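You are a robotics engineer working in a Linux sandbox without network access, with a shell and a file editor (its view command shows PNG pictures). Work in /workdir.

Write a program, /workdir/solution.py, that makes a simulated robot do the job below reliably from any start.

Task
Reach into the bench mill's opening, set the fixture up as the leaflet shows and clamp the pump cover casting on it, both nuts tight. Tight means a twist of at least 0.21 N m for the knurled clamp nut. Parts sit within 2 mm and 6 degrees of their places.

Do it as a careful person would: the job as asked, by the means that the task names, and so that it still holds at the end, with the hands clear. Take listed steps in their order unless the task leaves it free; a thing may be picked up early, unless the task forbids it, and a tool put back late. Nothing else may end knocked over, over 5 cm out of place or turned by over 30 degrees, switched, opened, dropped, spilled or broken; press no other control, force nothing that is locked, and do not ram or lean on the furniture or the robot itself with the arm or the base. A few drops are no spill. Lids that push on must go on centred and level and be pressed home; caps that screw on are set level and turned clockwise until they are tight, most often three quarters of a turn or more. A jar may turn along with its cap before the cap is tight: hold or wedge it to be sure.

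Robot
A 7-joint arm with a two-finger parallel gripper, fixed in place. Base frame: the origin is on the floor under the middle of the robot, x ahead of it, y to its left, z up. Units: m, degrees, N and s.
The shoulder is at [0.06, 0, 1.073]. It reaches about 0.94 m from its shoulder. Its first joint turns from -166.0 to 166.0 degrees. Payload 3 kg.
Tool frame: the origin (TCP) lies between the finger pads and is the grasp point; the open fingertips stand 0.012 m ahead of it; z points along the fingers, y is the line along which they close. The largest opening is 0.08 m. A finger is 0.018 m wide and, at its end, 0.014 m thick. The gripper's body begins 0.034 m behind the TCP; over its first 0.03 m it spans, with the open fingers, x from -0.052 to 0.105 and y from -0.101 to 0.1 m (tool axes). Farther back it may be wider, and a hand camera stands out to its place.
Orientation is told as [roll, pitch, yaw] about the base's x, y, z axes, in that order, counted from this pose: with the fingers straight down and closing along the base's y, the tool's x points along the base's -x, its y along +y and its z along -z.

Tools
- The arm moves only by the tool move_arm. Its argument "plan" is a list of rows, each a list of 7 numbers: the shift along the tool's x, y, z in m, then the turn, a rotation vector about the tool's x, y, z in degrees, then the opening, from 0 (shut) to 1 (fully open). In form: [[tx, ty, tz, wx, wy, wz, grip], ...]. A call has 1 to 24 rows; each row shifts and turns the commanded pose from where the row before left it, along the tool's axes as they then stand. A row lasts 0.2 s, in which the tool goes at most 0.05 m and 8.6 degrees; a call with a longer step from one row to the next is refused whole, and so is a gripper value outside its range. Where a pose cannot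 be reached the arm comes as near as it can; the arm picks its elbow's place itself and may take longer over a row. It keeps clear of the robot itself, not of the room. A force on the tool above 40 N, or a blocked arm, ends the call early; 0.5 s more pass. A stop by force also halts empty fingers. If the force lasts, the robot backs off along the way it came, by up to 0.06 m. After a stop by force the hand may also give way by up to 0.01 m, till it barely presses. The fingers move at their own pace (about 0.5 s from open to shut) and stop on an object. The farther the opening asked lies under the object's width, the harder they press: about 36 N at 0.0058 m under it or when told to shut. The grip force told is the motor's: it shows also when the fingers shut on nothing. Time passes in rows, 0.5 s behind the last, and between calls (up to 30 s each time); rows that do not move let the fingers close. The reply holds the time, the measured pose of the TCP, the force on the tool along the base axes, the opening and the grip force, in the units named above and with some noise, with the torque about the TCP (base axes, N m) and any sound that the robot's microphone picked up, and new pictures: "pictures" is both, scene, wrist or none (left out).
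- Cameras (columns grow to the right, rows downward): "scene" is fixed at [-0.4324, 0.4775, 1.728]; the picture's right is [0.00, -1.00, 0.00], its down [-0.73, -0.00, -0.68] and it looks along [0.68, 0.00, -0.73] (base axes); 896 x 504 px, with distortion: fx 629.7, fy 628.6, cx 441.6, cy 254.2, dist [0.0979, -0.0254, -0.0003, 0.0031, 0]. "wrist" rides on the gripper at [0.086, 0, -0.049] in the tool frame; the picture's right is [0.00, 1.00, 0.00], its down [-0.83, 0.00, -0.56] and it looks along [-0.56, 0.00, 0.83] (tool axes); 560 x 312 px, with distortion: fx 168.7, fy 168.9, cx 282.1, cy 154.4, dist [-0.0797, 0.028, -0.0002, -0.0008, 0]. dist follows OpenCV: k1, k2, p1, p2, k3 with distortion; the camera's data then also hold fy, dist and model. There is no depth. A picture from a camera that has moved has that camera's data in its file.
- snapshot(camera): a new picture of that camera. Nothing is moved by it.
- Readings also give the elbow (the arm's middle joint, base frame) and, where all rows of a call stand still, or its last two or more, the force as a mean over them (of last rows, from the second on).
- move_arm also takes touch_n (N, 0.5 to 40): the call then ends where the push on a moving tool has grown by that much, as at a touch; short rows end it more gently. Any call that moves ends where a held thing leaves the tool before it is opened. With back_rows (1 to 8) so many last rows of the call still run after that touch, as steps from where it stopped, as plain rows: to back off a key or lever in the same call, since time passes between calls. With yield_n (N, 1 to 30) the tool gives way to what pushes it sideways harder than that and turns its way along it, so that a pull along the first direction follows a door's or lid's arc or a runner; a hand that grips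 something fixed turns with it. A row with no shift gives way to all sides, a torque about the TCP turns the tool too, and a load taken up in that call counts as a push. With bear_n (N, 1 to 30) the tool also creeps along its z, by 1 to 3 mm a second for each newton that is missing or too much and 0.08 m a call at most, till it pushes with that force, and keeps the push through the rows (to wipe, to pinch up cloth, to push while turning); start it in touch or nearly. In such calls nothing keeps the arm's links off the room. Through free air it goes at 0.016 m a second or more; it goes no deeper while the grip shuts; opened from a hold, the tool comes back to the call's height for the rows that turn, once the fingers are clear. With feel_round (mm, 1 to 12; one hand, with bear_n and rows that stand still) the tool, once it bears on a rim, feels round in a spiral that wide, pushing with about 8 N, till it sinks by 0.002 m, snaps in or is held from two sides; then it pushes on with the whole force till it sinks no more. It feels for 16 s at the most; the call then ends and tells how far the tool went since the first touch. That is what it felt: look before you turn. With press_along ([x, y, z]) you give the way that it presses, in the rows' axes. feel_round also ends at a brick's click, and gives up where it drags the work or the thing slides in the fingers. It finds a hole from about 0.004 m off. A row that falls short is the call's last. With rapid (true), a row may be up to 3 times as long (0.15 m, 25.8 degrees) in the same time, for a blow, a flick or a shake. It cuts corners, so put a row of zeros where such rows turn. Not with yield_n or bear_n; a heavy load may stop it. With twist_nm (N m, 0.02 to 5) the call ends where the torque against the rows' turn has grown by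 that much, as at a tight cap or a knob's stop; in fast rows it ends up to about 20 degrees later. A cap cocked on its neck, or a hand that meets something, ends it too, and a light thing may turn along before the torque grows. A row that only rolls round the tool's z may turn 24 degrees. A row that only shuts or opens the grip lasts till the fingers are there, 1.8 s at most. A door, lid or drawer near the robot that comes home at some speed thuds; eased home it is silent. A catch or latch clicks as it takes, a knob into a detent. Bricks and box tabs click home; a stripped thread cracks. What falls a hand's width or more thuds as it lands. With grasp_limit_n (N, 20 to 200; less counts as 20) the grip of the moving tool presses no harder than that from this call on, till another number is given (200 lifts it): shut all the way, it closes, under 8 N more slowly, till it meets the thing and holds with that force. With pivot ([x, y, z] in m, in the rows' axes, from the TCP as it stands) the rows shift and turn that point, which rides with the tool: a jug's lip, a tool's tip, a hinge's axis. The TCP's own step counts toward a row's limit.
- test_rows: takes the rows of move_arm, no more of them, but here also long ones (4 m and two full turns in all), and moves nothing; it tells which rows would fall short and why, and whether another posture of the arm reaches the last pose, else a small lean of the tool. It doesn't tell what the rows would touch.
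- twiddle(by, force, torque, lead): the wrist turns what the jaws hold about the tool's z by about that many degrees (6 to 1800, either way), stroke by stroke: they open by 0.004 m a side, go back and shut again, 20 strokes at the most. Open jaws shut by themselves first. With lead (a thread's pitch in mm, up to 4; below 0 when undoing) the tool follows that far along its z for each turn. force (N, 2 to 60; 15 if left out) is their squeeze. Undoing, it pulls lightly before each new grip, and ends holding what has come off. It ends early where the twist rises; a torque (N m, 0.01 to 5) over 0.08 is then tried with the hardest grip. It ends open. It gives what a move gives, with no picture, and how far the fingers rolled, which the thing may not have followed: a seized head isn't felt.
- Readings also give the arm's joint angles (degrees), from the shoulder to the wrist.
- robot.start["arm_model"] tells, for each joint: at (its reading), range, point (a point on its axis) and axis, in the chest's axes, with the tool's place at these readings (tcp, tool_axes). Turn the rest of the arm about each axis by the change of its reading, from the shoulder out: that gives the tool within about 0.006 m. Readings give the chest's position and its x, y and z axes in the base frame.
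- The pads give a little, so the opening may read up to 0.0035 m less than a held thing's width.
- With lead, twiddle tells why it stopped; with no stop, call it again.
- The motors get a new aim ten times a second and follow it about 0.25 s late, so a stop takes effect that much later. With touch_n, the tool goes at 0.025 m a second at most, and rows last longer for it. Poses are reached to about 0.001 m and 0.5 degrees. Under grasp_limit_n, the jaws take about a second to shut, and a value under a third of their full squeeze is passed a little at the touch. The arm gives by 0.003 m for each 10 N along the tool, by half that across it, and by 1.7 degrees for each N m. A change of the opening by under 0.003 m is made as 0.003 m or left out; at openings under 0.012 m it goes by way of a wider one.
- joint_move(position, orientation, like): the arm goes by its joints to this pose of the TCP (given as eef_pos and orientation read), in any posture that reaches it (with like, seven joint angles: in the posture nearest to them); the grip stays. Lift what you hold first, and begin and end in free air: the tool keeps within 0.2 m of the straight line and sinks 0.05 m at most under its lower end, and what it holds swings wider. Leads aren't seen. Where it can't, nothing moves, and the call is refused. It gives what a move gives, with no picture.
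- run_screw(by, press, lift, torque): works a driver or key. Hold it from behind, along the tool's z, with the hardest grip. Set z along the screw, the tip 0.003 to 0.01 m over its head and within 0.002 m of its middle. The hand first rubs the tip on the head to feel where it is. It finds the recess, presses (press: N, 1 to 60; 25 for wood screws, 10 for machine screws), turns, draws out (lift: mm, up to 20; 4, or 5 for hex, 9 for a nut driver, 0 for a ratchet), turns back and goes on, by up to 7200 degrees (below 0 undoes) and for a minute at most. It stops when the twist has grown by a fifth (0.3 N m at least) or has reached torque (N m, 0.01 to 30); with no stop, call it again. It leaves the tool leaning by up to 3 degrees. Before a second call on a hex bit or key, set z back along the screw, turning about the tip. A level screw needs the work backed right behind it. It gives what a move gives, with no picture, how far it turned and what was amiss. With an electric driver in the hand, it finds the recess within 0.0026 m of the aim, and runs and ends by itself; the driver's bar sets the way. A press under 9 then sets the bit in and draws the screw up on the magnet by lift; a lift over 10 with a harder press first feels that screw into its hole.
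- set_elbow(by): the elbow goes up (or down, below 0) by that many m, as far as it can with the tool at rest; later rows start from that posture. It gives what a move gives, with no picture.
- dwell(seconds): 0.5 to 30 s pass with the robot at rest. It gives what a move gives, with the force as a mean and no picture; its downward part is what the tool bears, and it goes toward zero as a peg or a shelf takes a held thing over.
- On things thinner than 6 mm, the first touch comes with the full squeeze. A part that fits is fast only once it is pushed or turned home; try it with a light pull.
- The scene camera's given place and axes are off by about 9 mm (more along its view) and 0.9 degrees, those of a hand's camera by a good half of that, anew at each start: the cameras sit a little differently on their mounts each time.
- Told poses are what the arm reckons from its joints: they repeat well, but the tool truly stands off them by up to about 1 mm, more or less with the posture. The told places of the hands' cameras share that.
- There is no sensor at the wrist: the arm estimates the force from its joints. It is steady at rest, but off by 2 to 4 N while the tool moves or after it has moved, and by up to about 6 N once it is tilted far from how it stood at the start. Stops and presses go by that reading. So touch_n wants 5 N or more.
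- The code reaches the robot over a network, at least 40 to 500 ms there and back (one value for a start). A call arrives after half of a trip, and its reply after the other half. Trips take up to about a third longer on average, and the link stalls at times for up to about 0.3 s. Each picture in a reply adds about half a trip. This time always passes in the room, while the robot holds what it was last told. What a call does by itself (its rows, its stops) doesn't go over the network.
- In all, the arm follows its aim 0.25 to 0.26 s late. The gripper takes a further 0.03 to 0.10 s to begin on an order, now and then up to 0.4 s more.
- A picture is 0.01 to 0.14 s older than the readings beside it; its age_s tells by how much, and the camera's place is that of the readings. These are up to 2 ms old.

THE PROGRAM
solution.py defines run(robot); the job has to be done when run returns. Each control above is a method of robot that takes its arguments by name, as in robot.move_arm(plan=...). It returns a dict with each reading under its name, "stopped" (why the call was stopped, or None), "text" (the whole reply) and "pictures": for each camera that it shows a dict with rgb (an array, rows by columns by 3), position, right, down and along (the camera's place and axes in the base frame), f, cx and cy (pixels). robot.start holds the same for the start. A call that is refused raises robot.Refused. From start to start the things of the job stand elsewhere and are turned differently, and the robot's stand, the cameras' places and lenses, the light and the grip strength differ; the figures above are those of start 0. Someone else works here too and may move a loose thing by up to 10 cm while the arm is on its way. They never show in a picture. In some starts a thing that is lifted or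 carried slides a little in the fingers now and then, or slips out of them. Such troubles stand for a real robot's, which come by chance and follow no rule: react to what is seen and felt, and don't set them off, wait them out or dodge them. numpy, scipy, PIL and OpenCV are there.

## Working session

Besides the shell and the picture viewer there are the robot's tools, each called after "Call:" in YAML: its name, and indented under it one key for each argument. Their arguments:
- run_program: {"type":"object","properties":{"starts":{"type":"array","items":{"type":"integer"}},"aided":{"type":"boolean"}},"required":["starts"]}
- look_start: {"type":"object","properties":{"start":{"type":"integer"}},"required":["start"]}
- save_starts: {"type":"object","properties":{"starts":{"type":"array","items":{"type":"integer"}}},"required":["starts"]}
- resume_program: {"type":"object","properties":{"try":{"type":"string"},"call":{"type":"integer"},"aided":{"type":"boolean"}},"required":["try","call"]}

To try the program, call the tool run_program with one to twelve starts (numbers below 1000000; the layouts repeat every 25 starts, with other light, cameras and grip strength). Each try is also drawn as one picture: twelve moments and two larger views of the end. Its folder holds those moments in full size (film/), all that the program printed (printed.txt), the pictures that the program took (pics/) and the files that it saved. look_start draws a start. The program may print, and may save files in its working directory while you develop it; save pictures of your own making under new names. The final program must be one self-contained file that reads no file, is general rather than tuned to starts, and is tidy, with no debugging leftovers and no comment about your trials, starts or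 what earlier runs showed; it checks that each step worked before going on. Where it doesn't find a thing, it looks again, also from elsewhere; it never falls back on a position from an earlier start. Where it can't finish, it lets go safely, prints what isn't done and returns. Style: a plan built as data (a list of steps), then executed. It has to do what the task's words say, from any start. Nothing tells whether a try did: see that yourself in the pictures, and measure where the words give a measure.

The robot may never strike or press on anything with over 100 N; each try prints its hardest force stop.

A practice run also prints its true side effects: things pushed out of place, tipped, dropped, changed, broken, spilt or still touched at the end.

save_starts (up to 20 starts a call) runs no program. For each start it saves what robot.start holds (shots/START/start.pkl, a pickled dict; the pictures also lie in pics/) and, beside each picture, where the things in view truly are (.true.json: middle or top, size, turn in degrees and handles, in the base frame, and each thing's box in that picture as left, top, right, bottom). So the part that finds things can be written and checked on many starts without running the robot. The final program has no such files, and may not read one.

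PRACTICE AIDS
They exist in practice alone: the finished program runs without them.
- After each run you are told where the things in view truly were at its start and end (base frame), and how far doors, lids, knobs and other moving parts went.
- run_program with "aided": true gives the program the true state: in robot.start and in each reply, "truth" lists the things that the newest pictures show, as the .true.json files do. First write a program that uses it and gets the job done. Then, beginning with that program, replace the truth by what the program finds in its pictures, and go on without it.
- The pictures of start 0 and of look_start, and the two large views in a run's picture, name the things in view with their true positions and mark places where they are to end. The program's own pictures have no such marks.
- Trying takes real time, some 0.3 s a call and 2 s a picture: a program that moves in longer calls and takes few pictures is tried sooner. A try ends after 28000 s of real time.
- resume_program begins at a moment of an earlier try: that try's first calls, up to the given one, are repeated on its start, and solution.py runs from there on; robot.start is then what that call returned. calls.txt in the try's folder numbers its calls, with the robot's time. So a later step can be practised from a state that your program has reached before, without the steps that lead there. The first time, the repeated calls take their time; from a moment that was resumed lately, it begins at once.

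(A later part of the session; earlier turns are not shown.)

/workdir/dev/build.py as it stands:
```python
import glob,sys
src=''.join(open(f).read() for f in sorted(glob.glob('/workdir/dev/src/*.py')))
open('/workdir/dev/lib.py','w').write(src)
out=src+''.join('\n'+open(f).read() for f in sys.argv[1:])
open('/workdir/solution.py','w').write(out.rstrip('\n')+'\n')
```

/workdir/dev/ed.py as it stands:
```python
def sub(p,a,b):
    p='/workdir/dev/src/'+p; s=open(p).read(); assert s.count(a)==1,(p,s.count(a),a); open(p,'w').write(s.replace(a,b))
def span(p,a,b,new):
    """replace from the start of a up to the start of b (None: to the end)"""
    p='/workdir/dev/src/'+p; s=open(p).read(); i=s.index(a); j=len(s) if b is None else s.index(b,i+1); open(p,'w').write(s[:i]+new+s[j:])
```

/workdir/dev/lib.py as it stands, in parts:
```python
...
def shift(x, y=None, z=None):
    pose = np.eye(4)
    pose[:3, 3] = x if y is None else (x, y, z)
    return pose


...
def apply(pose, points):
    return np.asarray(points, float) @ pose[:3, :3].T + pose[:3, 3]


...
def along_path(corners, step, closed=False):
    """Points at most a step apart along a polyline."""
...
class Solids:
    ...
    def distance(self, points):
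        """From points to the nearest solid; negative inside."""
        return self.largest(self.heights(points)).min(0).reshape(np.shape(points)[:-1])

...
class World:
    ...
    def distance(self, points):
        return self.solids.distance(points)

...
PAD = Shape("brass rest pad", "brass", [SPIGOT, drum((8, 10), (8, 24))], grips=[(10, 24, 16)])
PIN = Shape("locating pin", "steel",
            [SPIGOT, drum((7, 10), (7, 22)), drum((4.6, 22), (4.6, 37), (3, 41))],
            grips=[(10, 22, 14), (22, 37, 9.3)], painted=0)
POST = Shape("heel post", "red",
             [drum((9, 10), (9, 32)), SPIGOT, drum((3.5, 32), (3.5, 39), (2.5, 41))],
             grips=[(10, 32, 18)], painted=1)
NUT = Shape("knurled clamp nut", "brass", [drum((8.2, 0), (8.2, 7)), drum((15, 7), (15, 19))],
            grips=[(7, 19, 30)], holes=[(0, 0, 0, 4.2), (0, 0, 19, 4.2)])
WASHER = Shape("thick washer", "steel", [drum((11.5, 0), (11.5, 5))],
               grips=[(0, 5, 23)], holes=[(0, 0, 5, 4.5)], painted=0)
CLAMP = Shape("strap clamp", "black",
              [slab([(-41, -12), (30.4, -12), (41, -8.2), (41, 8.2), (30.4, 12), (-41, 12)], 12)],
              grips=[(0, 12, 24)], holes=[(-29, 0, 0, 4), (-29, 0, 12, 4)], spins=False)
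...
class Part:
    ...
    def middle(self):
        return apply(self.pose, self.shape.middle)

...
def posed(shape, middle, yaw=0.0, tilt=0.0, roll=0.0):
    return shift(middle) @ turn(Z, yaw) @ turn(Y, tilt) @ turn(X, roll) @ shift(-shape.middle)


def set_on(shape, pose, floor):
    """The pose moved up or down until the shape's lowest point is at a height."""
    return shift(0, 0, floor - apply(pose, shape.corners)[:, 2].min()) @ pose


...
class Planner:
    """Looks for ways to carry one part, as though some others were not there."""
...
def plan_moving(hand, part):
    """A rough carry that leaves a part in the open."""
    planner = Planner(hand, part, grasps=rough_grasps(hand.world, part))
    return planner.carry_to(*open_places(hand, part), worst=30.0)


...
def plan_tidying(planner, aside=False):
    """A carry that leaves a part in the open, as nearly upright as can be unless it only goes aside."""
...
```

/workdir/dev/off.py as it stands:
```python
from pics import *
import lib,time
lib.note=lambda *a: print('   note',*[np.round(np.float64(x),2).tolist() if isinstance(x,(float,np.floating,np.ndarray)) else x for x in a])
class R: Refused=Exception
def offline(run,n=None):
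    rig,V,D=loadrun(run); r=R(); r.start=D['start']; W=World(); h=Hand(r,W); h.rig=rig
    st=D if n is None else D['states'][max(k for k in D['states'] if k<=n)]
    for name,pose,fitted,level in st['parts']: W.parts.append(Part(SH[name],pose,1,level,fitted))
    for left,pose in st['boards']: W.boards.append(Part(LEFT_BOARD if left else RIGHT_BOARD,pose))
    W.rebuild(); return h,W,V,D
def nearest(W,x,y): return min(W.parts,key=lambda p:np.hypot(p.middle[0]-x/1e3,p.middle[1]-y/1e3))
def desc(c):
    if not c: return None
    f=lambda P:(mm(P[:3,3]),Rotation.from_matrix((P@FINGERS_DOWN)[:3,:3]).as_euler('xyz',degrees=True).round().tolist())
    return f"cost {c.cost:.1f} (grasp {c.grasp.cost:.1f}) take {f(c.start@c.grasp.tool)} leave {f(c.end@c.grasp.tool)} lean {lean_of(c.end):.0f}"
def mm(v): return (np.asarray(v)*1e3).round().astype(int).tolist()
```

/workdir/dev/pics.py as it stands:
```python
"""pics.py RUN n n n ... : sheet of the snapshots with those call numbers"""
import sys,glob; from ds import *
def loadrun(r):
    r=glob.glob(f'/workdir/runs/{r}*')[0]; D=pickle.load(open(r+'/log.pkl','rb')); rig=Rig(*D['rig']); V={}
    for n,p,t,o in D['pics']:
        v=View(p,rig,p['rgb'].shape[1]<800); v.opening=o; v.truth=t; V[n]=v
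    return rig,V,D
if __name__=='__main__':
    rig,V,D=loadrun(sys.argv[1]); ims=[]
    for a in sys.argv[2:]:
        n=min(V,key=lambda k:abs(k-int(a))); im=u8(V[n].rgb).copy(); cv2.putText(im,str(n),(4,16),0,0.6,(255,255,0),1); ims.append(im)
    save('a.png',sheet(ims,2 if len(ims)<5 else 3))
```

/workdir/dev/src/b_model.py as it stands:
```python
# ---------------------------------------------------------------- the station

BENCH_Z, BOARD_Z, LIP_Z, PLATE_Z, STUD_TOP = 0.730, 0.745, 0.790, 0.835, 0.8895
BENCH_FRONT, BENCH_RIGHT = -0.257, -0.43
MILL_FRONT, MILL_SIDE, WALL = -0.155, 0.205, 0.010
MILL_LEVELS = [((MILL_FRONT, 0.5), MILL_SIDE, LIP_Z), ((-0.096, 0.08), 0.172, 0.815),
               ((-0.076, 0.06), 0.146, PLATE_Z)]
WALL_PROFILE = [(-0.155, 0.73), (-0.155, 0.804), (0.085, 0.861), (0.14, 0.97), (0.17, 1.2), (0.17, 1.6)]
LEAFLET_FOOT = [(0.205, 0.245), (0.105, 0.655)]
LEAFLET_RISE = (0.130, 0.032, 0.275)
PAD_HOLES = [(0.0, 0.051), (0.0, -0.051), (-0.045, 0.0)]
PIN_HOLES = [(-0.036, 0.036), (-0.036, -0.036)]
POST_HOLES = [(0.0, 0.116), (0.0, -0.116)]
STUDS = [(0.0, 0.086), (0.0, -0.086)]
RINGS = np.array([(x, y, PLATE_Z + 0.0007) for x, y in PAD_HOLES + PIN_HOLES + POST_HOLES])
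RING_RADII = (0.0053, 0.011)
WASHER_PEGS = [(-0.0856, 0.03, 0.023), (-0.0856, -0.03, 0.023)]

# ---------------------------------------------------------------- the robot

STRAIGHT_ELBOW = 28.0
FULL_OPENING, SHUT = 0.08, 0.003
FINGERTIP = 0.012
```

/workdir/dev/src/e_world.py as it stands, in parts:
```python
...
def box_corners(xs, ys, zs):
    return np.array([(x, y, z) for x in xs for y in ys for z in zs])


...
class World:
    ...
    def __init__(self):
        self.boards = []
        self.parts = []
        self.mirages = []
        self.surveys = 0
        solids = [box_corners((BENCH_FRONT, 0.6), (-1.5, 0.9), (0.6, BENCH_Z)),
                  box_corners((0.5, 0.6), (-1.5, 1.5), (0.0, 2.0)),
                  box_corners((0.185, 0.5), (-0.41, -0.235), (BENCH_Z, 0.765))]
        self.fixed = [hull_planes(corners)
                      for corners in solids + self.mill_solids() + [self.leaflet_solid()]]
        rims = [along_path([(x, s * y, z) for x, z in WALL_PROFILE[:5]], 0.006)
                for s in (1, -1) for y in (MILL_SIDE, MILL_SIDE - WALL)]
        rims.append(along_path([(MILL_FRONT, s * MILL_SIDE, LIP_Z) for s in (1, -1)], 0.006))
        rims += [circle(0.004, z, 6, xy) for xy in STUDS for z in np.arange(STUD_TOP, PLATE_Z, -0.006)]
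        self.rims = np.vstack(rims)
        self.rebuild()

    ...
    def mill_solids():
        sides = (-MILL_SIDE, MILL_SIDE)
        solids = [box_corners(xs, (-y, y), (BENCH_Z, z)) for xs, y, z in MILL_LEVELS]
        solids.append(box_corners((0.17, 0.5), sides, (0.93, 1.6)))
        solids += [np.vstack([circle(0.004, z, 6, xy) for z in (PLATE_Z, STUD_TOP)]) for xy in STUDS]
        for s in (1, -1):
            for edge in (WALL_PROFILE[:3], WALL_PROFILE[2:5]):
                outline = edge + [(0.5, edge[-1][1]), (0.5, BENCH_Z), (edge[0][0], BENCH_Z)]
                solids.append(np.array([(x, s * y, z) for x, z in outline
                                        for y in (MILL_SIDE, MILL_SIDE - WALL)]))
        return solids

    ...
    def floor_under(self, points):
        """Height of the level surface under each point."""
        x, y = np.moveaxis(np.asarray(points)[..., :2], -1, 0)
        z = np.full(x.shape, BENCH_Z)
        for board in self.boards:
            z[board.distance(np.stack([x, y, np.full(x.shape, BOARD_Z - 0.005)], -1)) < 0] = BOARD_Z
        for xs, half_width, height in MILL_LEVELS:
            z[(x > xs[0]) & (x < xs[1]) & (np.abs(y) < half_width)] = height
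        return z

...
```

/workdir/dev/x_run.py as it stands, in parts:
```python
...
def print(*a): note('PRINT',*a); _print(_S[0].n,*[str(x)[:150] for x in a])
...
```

```bash
cd /workdir/dev; ./lg 019_start102 388 412 170;  ./lg 019_start102 462 480 170; echo; ./lg 019_start107 355 480 170 | grep "#\|bear"
```

```text
388 J p=[-219.1,-183.6,833.8] o=[0.1,0.0,0.1] F=[-3.4,2.1,1.5] gap=54.7 
389 J p=[-206.7,-347.6,801.5] o=[-0.0,17.1,40.4] F=[-1.3,1.6,2.5] gap=54.7 
390 J p=[-207.2,-347.7,781.8] o=[0.1,17.1,39.9] F=[-1.8,1.7,2.9] gap=54.7 
392 J p=[-232.9,-392.8,790.3] o=[0.0,-0.1,-80.0] F=[-0.1,1.8,1.7] gap=54.7 
   # plan strap clamp [-236.14,-369.21,743.83] 42.76 0.54 None
   # tidy True 9.52 0.0 True
394 {plan: 1} p=[-232.8,-392.7,790.2] o=[-0.0,-0.1,-79.8] F=[-0.1,2.0,1.7] gap=0.0 
395 J p=[-233.1,-392.3,810.2] o=[-0.0,-0.1,-79.8] F=[-0.2,1.2,2.8] gap=0.0 
396 J p=[-229.2,-64.3,820.7] o=[-0.1,17.1,1.2] F=[0.3,1.0,2.7] gap=0.0 
397 J p=[-228.7,-64.9,800.9] o=[0.0,17.2,1.0] F=[-2.8,0.1,3.2] gap=0.0 
   # last 1.0 0.84 0.66
399 {plan: 1,touch_n: 8} p=[-228.8,-64.5,781.4] o=[-0.0,17.1,1.0] F=[-0.2,1.8,1.2] gap=0.0 
400 {plan: 9,touch_n: 7} p=[-229.0,-64.5,756.4] o=[0.0,17.2,1.0] F=[0.8,0.1,2.7] gap=0.0 STOP 9 touch
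401 {bear_n: 10,pa,plan: 8} p=[-228.9,-64.5,756.2] o=[-0.0,17.1,1.0] F=[-1.4,-0.1,9.7] gap=0.0 
402 {bear_n: 10,pa,plan: 24} p=[-229.0,-8.2,756.4] o=[-0.1,17.0,1.0] F=[0.1,-0.0,2.8] gap=0.0 STOP 20: the force on the tool passed its limit at 40 N (the readings are fr
      stops so far: 1,the hardest at 40 N | stopped in row 20: the force on the tool passed its limit at 40 N (the readings are from after the stop)
403 {plan: 5} p=[-228.3,-8.4,801.4] o=[-0.1,17.0,1.0] F=[-0.3,1.5,2.2] gap=0.0 
404 {plan: 1} p=[-228.3,-8.4,801.4] o=[-0.1,17.0,1.0] F=[-0.3,1.6,2.2] gap=39.9 
405 J p=[-191.4,30.0,775.9] o=[-0.1,17.2,0.1] F=[0.6,1.1,2.0] gap=39.9 
407 J p=[-191.7,30.1,795.7] o=[-0.0,17.0,0.0] F=[0.4,2.3,2.2] gap=39.9 
408 J p=[-214.0,41.3,830.7] o=[0.1,0.0,-0.1] F=[-1.1,0.6,2.1] gap=39.9 
409 J p=[-237.5,51.9,804.8] o=[0.1,0.0,120.0] F=[-1.5,0.5,1.0] gap=39.9 
410 J p=[-236.5,51.9,785.1] o=[0.1,0.0,120.0] F=[0.2,1.6,1.9] gap=39.9 
   # PRINT left strap clamp: the strap clamp is no longer where it was
412 {plan: 1} p=[-236.9,51.9,785.1] o=[0.1,0.0,120.0] F=[0.1,1.6,2.0] gap=39.9 
462 J p=[-226.0,-389.3,812.7] o=[0.0,0.2,-59.9] F=[-0.6,1.1,0.8] gap=0.0 
463 J p=[-222.8,-184.1,846.3] o=[-0.1,-0.1,0.3] F=[-1.9,1.6,2.3] gap=0.0 
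464 J p=[-219.2,21.0,819.0] o=[0.0,0.0,-13.9] F=[0.1,1.6,1.0] gap=0.0 
465 J p=[-219.2,20.8,798.9] o=[0.1,0.1,-14.0] F=[0.4,0.9,2.3] gap=0.0 
   # last 1.0 0.77 0.64
467 {plan: 1,touch_n: 8} p=[-218.8,20.5,778.9] o=[0.1,0.1,-13.9] F=[1.0,1.1,2.0] gap=0.0 
468 {plan: 9,touch_n: 7} p=[-218.6,21.0,754.4] o=[0.1,0.1,-13.9] F=[0.3,0.3,3.2] gap=0.0 
469 {bear_n: 10,pa,plan: 8} p=[-218.6,20.8,754.4] o=[0.1,0.0,-13.9] F=[-0.6,-0.1,7.8] gap=0.0 
470 {bear_n: 10,pa,plan: 24} p=[-219.5,50.0,754.3] o=[-0.0,0.1,-13.6] F=[-2.0,0.4,6.6] gap=0.0 STOP 11: the force on the tool passed its limit at 40 N (the readings are f
      stops so far: 2,the hardest at 40 N | stopped in row 11: the force on the tool passed its limit at 40 N (the readings are from after the stop)
471 {plan: 5} p=[-219.2,49.1,799.0] o=[-0.1,0.2,-13.5] F=[-3.2,1.8,0.6] gap=0.0 
472 {plan: 1} p=[-218.9,49.1,798.9] o=[-0.2,0.2,-13.5] F=[-3.0,1.8,0.6] gap=39.9 
473 J p=[-187.8,73.1,776.5] o=[0.1,17.2,0.0] F=[0.8,1.2,1.0] gap=39.9 
475 J p=[-187.8,73.3,796.1] o=[-0.0,17.0,0.0] F=[-1.1,0.4,2.2] gap=39.9 
476 J p=[-211.4,83.8,830.4] o=[0.2,0.0,-0.1] F=[0.3,0.4,1.3] gap=39.9 
477 J p=[-234.5,95.0,805.1] o=[0.0,-0.2,119.9] F=[-0.8,1.8,1.9] gap=39.9 
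478 J p=[-234.2,95.6,784.8] o=[0.0,-0.1,119.8] F=[-0.4,2.0,1.1] gap=39.9 
   # PRINT left strap clamp: the strap clamp is no longer where it was
480 {plan: 1} p=[-234.3,95.4,784.9] o=[0.0,-0.2,119.8] F=[-0.3,1.9,1.0] gap=39.9 

   # seat strap clamp 0.34 0.97 0.08
   # STEP right strap clamp cpu 115.98
   # plan strap clamp [-191.05,35.48,736.0] 0.0 0.53 None
   # tidy True 8.24 0.0 True
   # last 1.0 0.59 0.43
372 {bear_n: 10,pa,plan: 8} p=[-191.0,35.4,754.2] o=[0.0,0.0,-1.4] F=[-3.3,0.4,9.9] gap=0.0 
373 {bear_n: 10,pa,plan: 24} p=[-224.0,69.0,754.4] o=[-0.0,-0.2,-1.4] F=[1.6,-1.6,11.9] gap=0.0 
   # plan strap clamp [-224.75,69.18,736.0] 0.0 0.56 None
   # tidy False 9.76 0.0 True
   # last 1.0 0.68 0.17
386 {bear_n: 10,pa,plan: 8} p=[-224.9,69.0,754.1] o=[0.0,0.0,-15.8] F=[-2.9,0.2,8.6] gap=0.0 
387 {bear_n: 10,pa,plan: 24} p=[-223.5,86.4,754.3] o=[0.0,0.0,-15.9] F=[1.0,-0.6,0.2] gap=0.0 STOP 19: the force on the tool passed its limit at 40 N (the readings are fr
   # plan strap clamp [-223.25,86.32,736.0] 0.0 0.55 None
   # tidy False 10.12 0.0 True
   # last 1.0 0.68 0.34
400 {bear_n: 10,pa,plan: 8} p=[-222.5,86.3,754.4] o=[-0.1,-0.1,-16.2] F=[-1.9,-0.3,7.6] gap=0.0 
401 {bear_n: 10,pa,plan: 24} p=[-222.4,109.5,754.4] o=[-0.1,-0.2,-16.2] F=[-0.4,-3.5,11.1] gap=0.0 
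   # plan strap clamp [-223.44,109.88,736.0] 0.0 0.48 None
   # tidy False 10.25 0.0 True
   # last 1.0 0.69 0.59
413 {bear_n: 10,pa,plan: 8} p=[-222.9,109.5,754.3] o=[0.0,-0.2,-15.9] F=[-1.6,-0.9,10.3] gap=0.0 
414 {bear_n: 10,pa,plan: 24} p=[-222.4,134.0,754.3] o=[0.0,-0.3,-15.9] F=[1.0,-2.2,8.2] gap=0.0 
   # plan strap clamp [-223.42,134.42,736.0] 0.0 0.51 None
   # tidy False 10.19 0.0 True
   # last 1.0 0.7 0.62
426 {bear_n: 10,pa,plan: 8} p=[-222.8,134.3,754.1] o=[0.0,0.0,-16.0] F=[-3.6,-0.5,10.7] gap=0.0 
427 {bear_n: 10,pa,plan: 24} p=[-221.8,158.3,754.2] o=[0.0,0.0,-16.0] F=[-0.6,-2.7,8.9] gap=0.0 
   # plan strap clamp [-222.58,158.54,736.0] 0.0 0.52 None
   # tidy False 10.94 0.0 True
   # last 1.0 0.71 0.55
440 {bear_n: 10,pa,plan: 8} p=[-222.0,157.8,754.3] o=[0.0,0.0,-30.9] F=[-2.4,0.4,10.7] gap=0.0 
441 {bear_n: 10,pa,plan: 24} p=[-220.6,182.0,754.4] o=[0.1,0.0,-30.8] F=[0.5,-2.0,11.5] gap=0.0 
   # PRINT right strap clamp: the strap clamp could not be set upright
   # plan strap clamp [-221.05,182.76,736.0] 0.0 0.55 None
   # tidy False 15.83 0.0 True
   # last 1.0 0.65 0.49
456 {bear_n: 10,pa,plan: 8} p=[-220.5,182.7,754.2] o=[0.1,0.0,-30.8] F=[0.4,1.6,8.7] gap=0.0 
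457 {bear_n: 10,pa,plan: 24} p=[-220.8,159.3,754.1] o=[0.1,0.0,-30.8] F=[0.5,4.9,10.2] gap=0.0 
   # plan strap clamp [-221.66,159.01,736.0] 0.0 0.52 None
   # tidy False 12.88 0.0 True
   # last 1.0 0.63 0.75
470 {bear_n: 10,pa,plan: 8} p=[-221.1,158.7,754.4] o=[0.0,0.0,-30.8] F=[-1.9,-0.4,9.8] gap=0.0 
471 {bear_n: 10,pa,plan: 24} p=[-218.8,182.5,754.3] o=[0.0,-0.1,-30.9] F=[2.0,-3.4,10.6] gap=0.0 
   # plan strap clamp [-219.79,182.44,736.0] 0.0 0.55 None
   # tidy False 19.25 0.0 True
```

```bash
cd /workdir/dev; ./lg 019_start102 275 300 170; ./lg 019_start103 296 335 170;  ./lg 019_start103 505 546 270 | grep -v "^[0-9]* J"
```

```text
275 J p=[9.6,372.6,792.4] o=[-0.1,16.9,39.8] F=[0.0,1.7,1.2] gap=18.5 
277 J p=[-40.5,360.4,801.1] o=[0.2,0.0,160.1] F=[0.3,1.1,1.1] gap=18.5 
   # plan locating pin [-20.1,350.68,752.13] 90.12 0.43 10.91
279 {plan: 1} p=[-40.5,360.4,801.1] o=[0.2,-0.1,160.1] F=[0.3,1.3,1.2] gap=18.5 
280 J p=[-10.2,366.1,805.5] o=[-0.2,-25.2,-122.4] F=[-0.1,-0.8,3.5] gap=18.5 
   # last 1.0 0.72 2.19
282 {plan: 1,touch_n: 8} p=[-10.9,364.6,785.3] o=[-0.1,-25.2,-122.5] F=[-2.0,0.4,2.8] gap=18.5 
283 {plan: 9,touch_n: 7} p=[-10.2,365.1,760.1] o=[-0.1,-25.2,-123.0] F=[-1.4,1.8,3.6] gap=18.5 
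284 {plan: 1} p=[-10.1,365.1,760.1] o=[-0.1,-25.1,-123.0] F=[-0.7,1.7,3.6] gap=8.5 
285 {plan: 4} p=[-10.7,364.9,789.8] o=[-0.1,-25.1,-123.0] F=[-0.8,0.3,3.1] gap=8.5 
286 J p=[-80.4,365.0,809.7] o=[-0.1,-25.1,-123.0] F=[-1.1,1.4,2.3] gap=8.5 
287 J p=[-100.1,166.3,888.0] o=[0.0,0.0,0.3] F=[-0.5,1.5,2.0] gap=8.5 
288 J p=[-112.7,-31.6,906.1] o=[-0.5,64.7,149.6] F=[-3.7,-0.1,2.8] gap=8.5 
289 J p=[-43.2,-32.1,885.9] o=[-0.4,64.7,149.6] F=[-3.8,-1.0,2.5] gap=8.5 
   # hold locating pin 0.5 0.59 4.95 -9.56
   # truehold [1.3,-0.65,0.3] tilt 1 believed 0.24 
291 {plan: 1,touch_n: 8} p=[-43.2,-32.1,885.8] o=[-0.5,64.7,149.6] F=[-3.7,-0.8,2.4] gap=8.5 
292 {plan: 12,touch_n: 6} p=[-42.4,-32.2,863.7] o=[-0.4,64.7,149.6] F=[-2.6,-1.8,3.3] gap=8.5 
293 {plan: 1} p=[-42.8,-32.0,863.8] o=[-0.5,64.7,149.6] F=[-3.9,-1.0,3.5] gap=21.4 
294 {plan: 5} p=[-42.9,-31.7,908.3] o=[-0.4,64.7,149.6] F=[-4.6,-1.3,2.9] gap=21.4 
   # seat locating pin 0.68 0.88 0.02
   # STEP left heel post cpu 90.29
296 J p=[-43.3,-31.7,928.1] o=[-0.5,64.7,149.6] F=[-3.6,-1.8,2.3] gap=21.4 
297 J p=[-100.0,239.9,899.2] o=[-0.0,-0.1,0.1] F=[-1.0,1.0,1.9] gap=21.4 
298 J p=[-12.8,511.2,811.0] o=[-0.2,17.2,160.1] F=[-0.2,0.1,1.7] gap=21.4 
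299 J p=[-12.2,511.9,790.4] o=[-0.1,17.1,160.1] F=[-1.4,0.1,2.1] gap=21.4 
297 J p=[-148.7,127.5,848.4] o=[0.1,0.0,60.1] F=[0.2,-1.5,0.7] gap=30.0 
298 J p=[-165.5,106.5,860.0] o=[-0.2,0.0,-0.0] F=[0.1,-0.5,0.1] gap=30.0 
299 J p=[-182.4,86.1,812.5] o=[-0.1,0.0,0.1] F=[0.6,-1.6,0.8] gap=30.0 
300 J p=[-182.4,86.5,792.2] o=[-0.2,0.1,0.1] F=[-0.8,-0.1,1.9] gap=30.0 
   # plan heel post [-170.17,82.58,750.5] 0.0 0.47 3.51
302 {plan: 1} p=[-182.3,86.4,792.4] o=[-0.2,0.0,0.1] F=[-0.7,-0.1,1.7] gap=25.1 
303 J p=[-182.0,86.1,812.2] o=[-0.2,0.0,0.1] F=[-1.9,-0.9,-0.5] gap=25.1 
304 J p=[-170.4,82.5,835.3] o=[0.0,-4.9,-3.6] F=[-0.9,-1.3,-0.1] gap=25.1 
305 J p=[-170.6,82.8,815.3] o=[0.0,-5.0,-3.6] F=[-0.4,-1.4,1.4] gap=25.1 
306 {plan: 3,touch_n: 10} p=[-170.1,82.7,803.3] o=[0.0,-5.0,-3.7] F=[-0.9,-0.9,-0.7] gap=25.1 
   # last 1.0 0.48 0.74
308 {plan: 2,touch_n: 8} p=[-171.7,83.0,796.6] o=[0.2,-4.8,-9.3] F=[-1.5,-0.9,0.5] gap=25.1 STOP 2 touch
309 {plan: 13,touch_n: 7} p=[-172.5,82.9,789.2] o=[0.3,-4.7,-11.6] F=[-4.1,-1.7,2.2] gap=24.8 STOP 5 touch
   # PRINT right heel post: the hand met something on its way to the heel post
310 {plan: 1} p=[-172.7,82.8,789.3] o=[0.2,-4.6,-12.2] F=[-5.2,-0.1,3.0] gap=25.1 
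311 {plan: 7,touch_n: 15} p=[-171.2,82.5,819.5] o=[0.1,-4.8,-12.4] F=[0.3,-0.7,-0.3] gap=25.1 
312 J p=[-120.3,87.0,828.3] o=[-0.0,0.3,0.1] F=[-0.4,-1.2,-0.3] gap=25.1 
314 J p=[-262.4,78.4,808.1] o=[-0.1,-14.9,20.0] F=[-0.1,-1.3,-1.5] gap=25.1 
315 J p=[-192.1,78.5,788.4] o=[0.0,-15.0,20.0] F=[-1.1,-0.7,0.4] gap=25.1 
   # plan heel post [-170.52,82.34,750.5] 0.0 0.49 3.11
317 {plan: 1} p=[-192.1,78.4,788.3] o=[0.0,-15.0,20.0] F=[-1.6,-0.4,0.3] gap=25.1 
318 J p=[-261.9,78.4,808.0] o=[-0.2,-15.0,19.9] F=[-0.5,-1.1,-0.1] gap=25.1 
319 J p=[-170.6,82.5,815.1] o=[-0.0,-5.0,3.6] F=[-1.2,-2.2,-0.1] gap=25.1 
320 {plan: 3,touch_n: 10} p=[-170.4,82.3,803.5] o=[0.0,-5.1,3.6] F=[-1.0,-0.8,0.7] gap=25.1 
   # last 1.0 0.47 0.26
322 {plan: 1,touch_n: 8} p=[-171.3,82.7,785.1] o=[0.0,-4.8,8.0] F=[-0.7,-1.3,0.0] gap=25.1 STOP 1 touch
323 {plan: 9,touch_n: 7} p=[-171.3,82.4,784.9] o=[-0.1,-4.8,7.9] F=[-1.6,-2.0,0.7] gap=25.1 STOP 2 touch
   # PRINT right heel post: the hand met something on its way to the heel post
324 {plan: 1} p=[-171.1,82.4,784.9] o=[0.0,-4.7,7.8] F=[-5.3,-0.3,2.1] gap=24.8 
325 {plan: 7,touch_n: 15} p=[-170.0,82.2,815.1] o=[0.0,-4.8,8.0] F=[-0.6,-1.1,-0.7] gap=25.1 
326 J p=[-134.5,117.8,828.1] o=[0.0,0.2,40.2] F=[-1.0,-1.8,0.8] gap=25.1 
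328 J p=[-262.2,77.7,807.8] o=[0.1,-15.2,20.1] F=[0.0,0.7,-0.6] gap=25.1 
329 J p=[-192.5,77.8,788.3] o=[-0.0,-15.2,20.0] F=[-0.6,-1.4,0.6] gap=25.1 
   # plan heel post [-170.08,82.64,750.5] 0.0 0.47 3.99
331 {plan: 1} p=[-192.9,78.2,788.0] o=[-0.0,-15.2,20.0] F=[-0.4,-2.5,0.3] gap=33.0 
332 J p=[-262.9,78.3,808.4] o=[-0.3,-15.2,20.0] F=[-1.0,-1.7,0.2] gap=33.0 
333 J p=[-177.9,81.5,817.4] o=[0.2,14.9,-172.3] F=[-0.4,-1.1,-0.4] gap=33.0 
334 {plan: 3,touch_n: 10} p=[-177.9,81.6,805.4] o=[0.1,14.9,-172.3] F=[-1.3,-1.8,-0.4] gap=33.0 
   # last 1.0 0.53 0.45
507 {plan: 1,touch_n: 8} p=[-248.5,-397.0,772.1] o=[0.1,0.0,2.0] F=[-0.5,-0.5,-0.1] gap=47.9 
508 {plan: 9,touch_n: 7} p=[-247.9,-397.4,747.2] o=[0.0,0.0,2.0] F=[-0.3,-2.1,0.3] gap=47.9 
509 {plan: 1} p=[-248.0,-397.2,746.7] o=[0.1,0.0,2.0] F=[-0.8,-1.8,0.6] gap=27.4 
510 {plan: 4} p=[-247.9,-396.7,777.2] o=[0.1,0.0,2.0] F=[-0.3,-0.4,-0.8] gap=27.4 
512 {plan: 3,touch_n: 10} p=[0.7,-86.1,918.9] o=[0.0,0.0,0.3] F=[0.3,-1.2,0.0] gap=27.4 
   # hold knurled clamp nut 0.16 0.42 -1.61 2.46
   # truehold [-0.43,-0.13,-0.8] tilt 0 believed 0.06 
514 {plan: 1,touch_n: 8} p=[0.7,-86.1,919.6] o=[0.1,0.0,0.3] F=[0.1,-0.9,-0.1] gap=27.4 
515 {plan: 11,touch_n: 6} p=[0.5,-85.9,904.8] o=[0.1,0.0,0.3] F=[-1.0,-1.4,-0.7] gap=27.4 STOP 11 touch
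516 {bear_n: 10,pa,plan: 2,feel_round: 3} p=[-0.2,-85.5,897.8] o=[0.0,-0.5,-0.6] F=[-0.2,-0.4,0.1] gap=27.4 STOP 2: it sank and bears again,or is held from two sides
517 {plan: 1} p=[-0.2,-85.5,897.8] o=[0.0,-0.5,-0.6] F=[0.2,-0.1,-0.1] gap=40.6 
518 {plan: 5} p=[-0.1,-86.0,942.7] o=[0.0,-0.5,-0.6] F=[0.1,-1.6,-0.6] gap=40.6 
   # seat knurled clamp nut 0.5 1.45 6.4
   # STEP left nut tight cpu 141.48
520 {plan: 1} p=[-0.0,-86.1,942.8] o=[0.0,-0.5,-0.6] F=[0.2,-1.6,-0.5] gap=40.6 
522 {plan: 11,touch_n: 8} p=[0.1,86.0,900.2] o=[0.0,0.1,0.1] F=[-0.0,-1.3,0.0] gap=40.6 
523 twiddle {by: 1800,force: 15,torque: 0.4,lead: 1.25} p=[0.3,86.1,897.0] o=[0.2,0.6,-111.1] F=[-1.3,-0.6,-0.4] gap=44.6 
524 twiddle {by: 1800,force: 15,torque: 0.4,lead: 1.25} p=[0.2,86.3,894.2] o=[0.3,-0.2,-112.0] F=[-0.6,-0.1,-0.1] gap=42.6 
525 twiddle {by: 1800,force: 15,torque: 0.4,lead: 1.25} p=[0.6,86.3,893.5] o=[0.1,-0.4,-10.3] F=[-0.5,-1.2,0.2] gap=42.6 STOP the twist at the wrist rose to the torque asked for
526 {plan: 5} p=[0.8,86.0,938.3] o=[0.1,-0.4,-10.3] F=[-0.1,-1.1,-0.4] gap=42.6 
   # seat knurled clamp nut 0.53 1.38 11.35
   # STEP right nut tight cpu 141.85
528 {plan: 1} p=[0.8,86.2,938.2] o=[0.1,-0.4,-10.3] F=[-0.0,-1.0,-0.3] gap=42.6 
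530 {plan: 11,touch_n: 8} p=[-0.2,-86.2,900.0] o=[-0.1,0.1,-0.0] F=[-0.9,-1.3,0.3] gap=42.6 
531 twiddle {by: 1800,force: 15,torque: 0.4,lead: 1.25} p=[-0.7,-85.6,896.3] o=[0.0,0.4,-160.2] F=[-0.5,-1.5,0.3] gap=42.6 
532 twiddle {by: 1800,force: 15,torque: 0.4,lead: 1.25} p=[-0.2,-85.5,893.6] o=[0.0,0.2,-160.8] F=[-0.9,-2.3,-0.4] gap=42.6 
533 twiddle {by: 1800,force: 15,torque: 0.4,lead: 1.25} p=[-0.5,-85.6,892.8] o=[-0.1,-0.3,-46.8] F=[-0.1,-1.1,-0.7] gap=43.2 STOP it turns too hard,or the strokes slip,at about 0.38 N m
534 {plan: 5} p=[-0.0,-85.8,937.9] o=[-0.1,-0.3,-46.8] F=[0.1,-0.6,-0.5] gap=43.2 
   # PRINT right nut tight: the nut did not come tight: it turns too hard,or the strokes slip,at about 0.38 N m
535 {plan: 1} p=[-0.1,-85.7,937.5] o=[-0.1,-0.3,-46.8] F=[0.1,-0.7,-0.5] gap=43.2 
536 {plan: 7,touch_n: 15} p=[-0.4,-85.3,968.2] o=[-0.1,-0.3,-46.8] F=[-0.5,-0.5,-0.8] gap=43.2 
537 {plan: 1} p=[-0.4,-85.3,968.1] o=[-0.1,-0.3,-46.8] F=[-0.5,-0.4,-0.6] gap=43.2 
539 {plan: 11,touch_n: 8} p=[-0.2,-86.2,900.0] o=[-0.1,0.2,-0.1] F=[0.3,-1.4,0.5] gap=43.2 
540 twiddle {by: 1800,force: 15,torque: 0.4,lead: 1.25} p=[-0.4,-85.6,899.4] o=[0.0,0.5,-159.4] F=[-0.0,-0.8,-0.3] gap=43.2 
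541 twiddle {by: 1800,force: 15,torque: 0.4,lead: 1.25} p=[-0.6,-84.9,900.0] o=[-0.4,-0.2,83.9] F=[-0.5,-1.8,-0.1] gap=45.2 STOP the twist at the wrist rose to the torque asked for
542 {plan: 5} p=[-1.4,-85.3,945.6] o=[-0.4,-0.2,83.9] F=[0.3,-1.3,-0.7] gap=42.2 
   # seat knurled clamp nut 0.45 1.25 1.53
   # PRINT The fixture is set up and the casting is clamped.
544 {plan: 1} p=[-1.4,-85.2,945.3] o=[-0.4,-0.2,83.9] F=[0.3,-1.3,-0.6] gap=42.2 
545 {plan: 7,touch_n: 15} p=[-1.1,-85.3,975.0] o=[-0.4,-0.2,83.9] F=[-0.4,-2.0,-1.0] gap=42.2 
```

```bash
cd /workdir/dev; ./lg 019_start102 520 720 170 | grep "#\|bear\|{plan: 1} " | cut -c1-140 | head -70
```

```text
   # plan strap clamp [-224.16,24.06,736.0] 0.0 0.63 None
   # plan strap clamp [-236.34,-369.45,743.2] 42.48 0.56 None
   # tidy True 8.95 0.0 True
529 {plan: 1} p=[-233.8,-392.8,791.4] o=[-0.1,-0.1,-79.8] F=[-1.6,0.9,2.9] gap=0.0 
   # last 1.0 0.85 0.63
537 {bear_n: 10,pa,plan: 8} p=[-219.5,45.5,754.4] o=[0.1,-0.1,-13.2] F=[-4.0,-1.3,11.2] gap=0.0 
538 {bear_n: 10,pa,plan: 24} p=[-218.9,119.2,754.2] o=[0.0,-0.1,-13.1] F=[1.4,-2.6,9.5] gap=0.0 
540 {plan: 1} p=[-219.4,119.4,797.0] o=[0.0,0.0,-13.1] F=[-1.1,0.2,1.6] gap=39.9 
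   # plan strap clamp [-223.41,91.06,736.0] 0.0 0.66 None
   # plan strap clamp [-236.42,-369.62,743.03] 42.6 0.56 None
   # tidy True 8.13 0.0 True
551 {plan: 1} p=[-233.8,-392.1,792.0] o=[-0.2,0.1,-80.1] F=[-0.5,1.6,1.6] gap=0.0 
   # last 1.0 0.81 0.12
559 {bear_n: 10,pa,plan: 8} p=[-218.2,112.5,754.2] o=[0.1,0.0,1.4] F=[-2.4,-1.3,10.6] gap=0.0 
560 {bear_n: 10,pa,plan: 24} p=[-217.8,186.4,754.5] o=[0.1,0.0,1.4] F=[-0.6,-1.9,10.0] gap=0.0 
562 {plan: 1} p=[-218.0,186.7,795.9] o=[0.1,0.1,1.9] F=[0.1,-0.9,1.4] gap=39.9 
   # plan strap clamp [-223.04,163.06,736.0] 0.0 0.7 None
   # plan strap clamp [-236.5,-369.65,742.89] 42.37 0.55 None
   # tidy True 7.35 0.0 False
575 {plan: 1} p=[-234.1,-392.7,791.8] o=[-0.2,0.1,-79.9] F=[-0.1,2.9,2.3] gap=35.0 
   # last 1.0 0.74 0.28
582 {plan: 1} p=[-224.8,163.3,749.1] o=[-11.0,-0.1,80.1] F=[-0.5,1.3,5.5] gap=24.5 
588 {plan: 1} p=[-22.0,450.2,749.3] o=[-10.9,-0.2,79.9] F=[0.0,0.1,1.9] gap=36.6 
   # plan strap clamp [-20.56,449.84,737.1] 0.22 0.72 1.17
594 {plan: 1} p=[2.4,448.9,786.2] o=[-0.1,-0.1,0.1] F=[-0.5,0.1,2.7] gap=36.6 
   # last 1.0 0.7 0.37
599 {plan: 1} p=[-20.3,450.1,743.8] o=[0.1,0.0,79.9] F=[-1.1,0.6,3.3] gap=24.0 
   # hold strap clamp 0.53 0.54 0.19 0.45
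   # truehold [0.78,-1.27,0.65] tilt 0 believed 0.19 
608 {plan: 1} p=[0.4,87.3,870.8] o=[-0.1,0.2,89.8] F=[-0.7,0.6,1.2] gap=36.9 
   # seat strap clamp 0.56 0.99 0.14
   # STEP right strap clamp cpu 246.38
   # plan strap clamp [-236.34,-369.58,742.75] 42.34 0.54 None
   # tidy True 7.5 32.34 False
618 {plan: 1} p=[-233.8,-392.5,792.2] o=[0.2,0.1,-79.9] F=[-0.8,1.9,1.1] gap=36.9 
   # last 1.0 0.68 1.02
623 {plan: 1} p=[-258.8,-356.8,748.2] o=[11.1,0.0,-30.2] F=[-1.2,2.6,2.2] gap=26.4 
628 {plan: 1} p=[38.2,-376.9,747.5] o=[1.4,0.0,-30.3] F=[-0.3,0.4,3.2] gap=39.3 
   # plan strap clamp [60.67,-390.0,736.0] 0.0 0.8 1.34
634 {plan: 1} p=[73.3,-370.5,791.0] o=[-0.1,0.0,60.0] F=[-0.1,1.6,2.8] gap=36.4 
   # last 1.0 0.82 0.37
639 {plan: 1} p=[61.1,-390.0,744.6] o=[-0.1,0.0,-31.9] F=[-2.3,1.1,2.5] gap=24.0 
   # PRINT right strap clamp: the strap clamp left the fingers
641 {plan: 1} p=[60.5,-389.5,774.5] o=[-0.1,-0.1,-31.9] F=[-1.8,2.1,2.9] gap=8.0 
   # stock nut[-89,-335]/0/0.74 nut[-96,-252]/0/0.71 washer[-162,351]/0/0.60 washer[-162,290]/0/0.69 clamp[58,-385]/0/0.66
   # plan strap clamp [57.66,-385.27,736.0] 0.0 0.69 1.34
681 {plan: 1} p=[79.5,-394.8,785.0] o=[-0.1,0.1,-19.9] F=[-0.5,1.3,2.2] gap=37.1 
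   # last 1.0 0.84 0.34
686 {plan: 1} p=[57.7,-384.9,744.6] o=[-0.1,0.1,-29.1] F=[-1.5,1.3,2.4] gap=24.0 
   # hold strap clamp 0.23 0.45 -1.24 0.09
   # truehold [0.21,-0.39,-1.0] tilt 0 believed 0.22 
695 {plan: 1} p=[-0.1,-87.2,871.4] o=[-0.1,0.1,90.1] F=[-1.6,1.1,1.8] gap=36.9 
   # seat strap clamp 0.56 1.25 0.24
   # STEP left washer cpu 320.59
   # plan thick washer [-162.43,290.35,755.5] 0.0 0.54 1.24
705 {plan: 1} p=[-140.8,281.5,804.5] o=[-0.1,0.0,-20.1] F=[-0.8,1.7,0.2] gap=41.0 
   # last 1.0 0.51 0.8
710 {plan: 1} p=[-161.9,291.3,765.2] o=[0.1,-0.0,55.5] F=[-0.3,-0.7,1.5] gap=21.4 
712 {plan: 1} p=[-162.3,290.8,807.1] o=[0.1,-0.0,55.5] F=[-0.8,0.6,2.4] gap=21.4 
   # hold thick washer 0.16 0.55 -1.76 0.9
   # truehold [0.28,-1.56,-0.67] tilt 4 believed 0.31 
719 {bear_n: 10,pa,plan: 2,feel_round: 3} p=[1.0,85.4,881.4] o=[0.0,-0.1,90.5] F=[-1.1,0.7,3.5] gap=21.4 STOP 2: it sank and bears again,or 
720 {plan: 1} p=[0.9,85.4,881.3] o=[0.0,-0.1,90.5] F=[-1.3,0.6,3.0] gap=34.5 
```

```bash
cd /workdir/dev; cat ed.py; cat > /tmp/e.py <<'E'
import sys; sys.path.insert(0,'/workdir/dev')
from ed import *
span('b_model.py','BENCH_Z, BOARD_Z, LIP_Z','WALL_PROFILE','''BENCH_Z, BOARD_Z, TRAY_Z, PLATE_Z, STUD_TOP = 0.730, 0.745, 0.760, 0.835, 0.8895
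BENCH_FRONT, BENCH_RIGHT = -0.257, -0.43
MILL_SIDE, WALL = 0.205, 0.010
# The chip tray, its lip, the saddle, the way cover, the table and the fixture plate:
# the span in x, half the width and the span in z of each.
MILL_BLOCKS = [((-0.157, 0.5), MILL_SIDE, (BENCH_Z, TRAY_Z)),
               ((-0.157, -0.150), MILL_SIDE, (TRAY_Z, 0.790)),
               ((-0.1025, 0.0875), 0.110, (TRAY_Z, 0.785)),
               ((0.0775, 0.5), 0.075, (TRAY_Z, 0.805)),
               ((-0.0925, 0.0775), 0.171, (0.785, 0.815)),
               ((-0.076, 0.060), 0.146, (0.815, PLATE_Z))]
''')
sub('e_world.py','''        rims.append(along_path([(MILL_FRONT, s * MILL_SIDE, LIP_Z) for s in (1, -1)], 0.006))
''','''        rims += [along_path([(xs[0], y, zs[1]), (xs[0], -y, zs[1]), (xs[1], -y, zs[1]), (xs[1], y, zs[1])],
                            0.006, closed=True) for xs, y, zs in MILL_BLOCKS if xs[1] < 0.1]
''')
sub('e_world.py','[box_corners(xs, (-y, y), (BENCH_Z, z)) for xs, y, z in MILL_LEVELS]','[box_corners(xs, (-y, y), zs) for xs, y, zs in MILL_BLOCKS]')
sub('e_world.py','for xs, half_width, height in MILL_LEVELS:','for xs, half_width, (_, height) in MILL_BLOCKS:')
E
python /tmp/e.py; sed -n 1,22p src/b_model.py; grep -n "LIP_Z\|MILL_FRONT\|MILL_LEVELS" src/*.py
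```

```text
def sub(p,a,b):
    p='/workdir/dev/src/'+p; s=open(p).read(); assert s.count(a)==1,(p,s.count(a),a); open(p,'w').write(s.replace(a,b))
def span(p,a,b,new):
    """replace from the start of a up to the start of b (None: to the end)"""
    p='/workdir/dev/src/'+p; s=open(p).read(); i=s.index(a); j=len(s) if b is None else s.index(b,i+1); open(p,'w').write(s[:i]+new+s[j:])
# ---------------------------------------------------------------- the station

BENCH_Z, BOARD_Z, TRAY_Z, PLATE_Z, STUD_TOP = 0.730, 0.745, 0.760, 0.835, 0.8895
BENCH_FRONT, BENCH_RIGHT = -0.257, -0.43
MILL_SIDE, WALL = 0.205, 0.010
# The chip tray, its lip, the saddle, the way cover, the table and the fixture plate:
# the span in x, half the width and the span in z of each.
MILL_BLOCKS = [((-0.157, 0.5), MILL_SIDE, (BENCH_Z, TRAY_Z)),
               ((-0.157, -0.150), MILL_SIDE, (TRAY_Z, 0.790)),
               ((-0.1025, 0.0875), 0.110, (TRAY_Z, 0.785)),
               ((0.0775, 0.5), 0.075, (TRAY_Z, 0.805)),
               ((-0.0925, 0.0775), 0.171, (0.785, 0.815)),
               ((-0.076, 0.060), 0.146, (0.815, PLATE_Z))]
WALL_PROFILE = [(-0.155, 0.73), (-0.155, 0.804), (0.085, 0.861), (0.14, 0.97), (0.17, 1.2), (0.17, 1.6)]
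LEAFLET_FOOT = [(0.205, 0.245), (0.105, 0.655)]
LEAFLET_RISE = (0.130, 0.032, 0.275)
PAD_HOLES = [(0.0, 0.051), (0.0, -0.051), (-0.045, 0.0)]
PIN_HOLES = [(-0.036, 0.036), (-0.036, -0.036)]
POST_HOLES = [(0.0, 0.116), (0.0, -0.116)]
STUDS = [(0.0, 0.086), (0.0, -0.086)]
RINGS = np.array([(x, y, PLATE_Z + 0.0007) for x, y in PAD_HOLES + PIN_HOLES + POST_HOLES])
RING_RADII = (0.0053, 0.011)
```

```bash
cd /workdir/dev; python build.py x_log.py x_run.py; cat > t_tray.py <<'E'
from off import *
import sys
h,W,V,D=offline(sys.argv[1],410 if '101' in sys.argv[1] else 250)
rng=np.random.default_rng(1); N=int(sys.argv[2])
for i in range(N):
    shape=[POST,PIN,PAD,NUT,WASHER,CLAMP][i%6]
    while True:
        tilt={NUT:rng.choice([0,180,46]),WASHER:0,CLAMP:0}.get(shape,90); yaw=rng.uniform(0,180)
        pt=(rng.uniform(-0.15,-0.095),rng.uniform(-0.19,0.19),0.77)
        pose=set_on(shape,posed(shape,pt,yaw,tilt),TRAY_Z)
        if W.distance(apply(shift(0,0,0.003)@pose,shape.points)).min()>0.0005: break
    p=Part(shape,pose,1,True); W.parts.append(p); t=time.time()
    c=plan_tidying(Planner(h,p),True); c2=None if c else plan_moving(h,p)
    print(shape.name[-5:],mm(p.middle[:2]),int(yaw),tilt,'exact' if c else 'rough' if c2 else 'NONE',(desc(c or c2) or '')[:75],f'{time.time()-t:.0f}s',flush=True)
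    W.parts.remove(p)
E
timeout 550 python t_tray.py 019_start101 36
```

```text
 post [-127, 125] 56 90 rough cost 15.3 (grasp 4.5) take ([-128, 122, 780], [11.0, -17.0, 10.0]) leave ([ 6s
g pin [-132, 110] 96 90 NONE  5s
t pad [-136, 95] 36 90 rough cost 4.7 (grasp 0.8) take ([-136, 94, 778], [11.0, 0.0, 0.0]) leave ([-39,  5s
p nut [-96, 175] 87 0 NONE  3s
asher [-120, -85] 130 0 rough cost 7.2 (grasp 2.7) take ([-122, -85, 775], [0.0, 17.0, 180.0]) leave ([-8 4s
clamp [-112, -141] 137 0 NONE  6s
 post [-127, 63] 67 90 rough cost 5.7 (grasp 0.7) take ([-129, 62, 775], [0.0, 17.0, 180.0]) leave ([-42 4s
g pin [-125, -50] 65 90 rough cost 5.9 (grasp 1.1) take ([-127, -51, 775], [0.0, 17.0, 180.0]) leave ([-1 4s
t pad [-134, -71] 36 90 rough cost 4.2 (grasp 0.0) take ([-134, -69, 773], [0.0, 0.0, 0.0]) leave ([-40,  4s
p nut [-118, 179] 56 0 NONE  3s
asher [-134, 132] 72 0 NONE  2s
clamp [-129, 111] 101 0 NONE  5s
 post [-119, -130] 121 90 NONE  5s
g pin [-135, -139] 129 90 NONE  5s
t pad [-97, 173] 81 90 NONE  4s
p nut [-113, 131] 143 180 rough cost 8.9 (grasp 3.1) take ([-116, 130, 781], [11.0, -17.0, -20.0]) leave ([ 4s
asher [-117, -91] 16 0 rough cost 8.2 (grasp 2.7) take ([-119, -91, 775], [-0.0, -17.0, 0.0]) leave ([-8 3s
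clamp [-105, -166] 3 0 NONE  6s
 post [-129, -61] 23 90 rough cost 5.5 (grasp 0.7) take ([-131, -61, 775], [0.0, 17.0, 180.0]) leave ([-1 5s
g pin [-112, -128] 120 90 NONE  4s
t pad [-131, 97] 170 90 rough cost 8.9 (grasp 1.0) take ([-131, 96, 778], [11.0, 0.0, 0.0]) leave ([-39,  4s
p nut [-123, -29] 100 180 rough cost 5.5 (grasp 0.7) take ([-125, -29, 775], [-0.0, -17.0, -0.0]) leave ([- 5s
asher [-129, 23] 10 0 rough cost 7.8 (grasp 2.7) take ([-131, 23, 775], [0.0, 17.0, 180.0]) leave ([-10 3s
clamp [-106, 126] 22 0 NONE  5s
 post [-121, -8] 88 90 rough cost 5.5 (grasp 0.7) take ([-123, -8, 775], [0.0, 17.0, 180.0]) leave ([-42 5s
g pin [-138, 106] 97 90 NONE  4s
t pad [-122, -75] 164 90 rough cost 5.3 (grasp 0.7) take ([-124, -73, 775], [0.0, 17.0, 180.0]) leave ([-2 5s
p nut [-123, -47] 31 0 exact cost 4.1 (grasp 1.4) take ([-123, -47, 778], [0.0, -15.0, 1.0]) leave ([50, 13s
asher [-115, -45] 79 0 rough cost 9.1 (grasp 2.7) take ([-117, -45, 775], [-0.0, -17.0, -0.0]) leave ([- 2s
clamp [-128, -57] 97 0 NONE  5s
 post [-102, -171] 130 90 NONE  4s
g pin [-127, 79] 79 90 rough cost 5.7 (grasp 0.7) take ([-129, 79, 775], [0.0, -17.0, 0.0]) leave ([-42, 4s
t pad [-122, -91] 55 90 rough cost 5.5 (grasp 0.7) take ([-124, -90, 775], [0.0, 17.0, 180.0]) leave ([-8 3s
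p nut [-124, 114] 75 180 rough cost 8.7 (grasp 3.1) take ([-126, 112, 781], [11.0, -17.0, -10.0]) leave ([ 3s
asher [-128, -138] 18 0 NONE  2s
clamp [-101, 154] 144 0 NONE  4s
```

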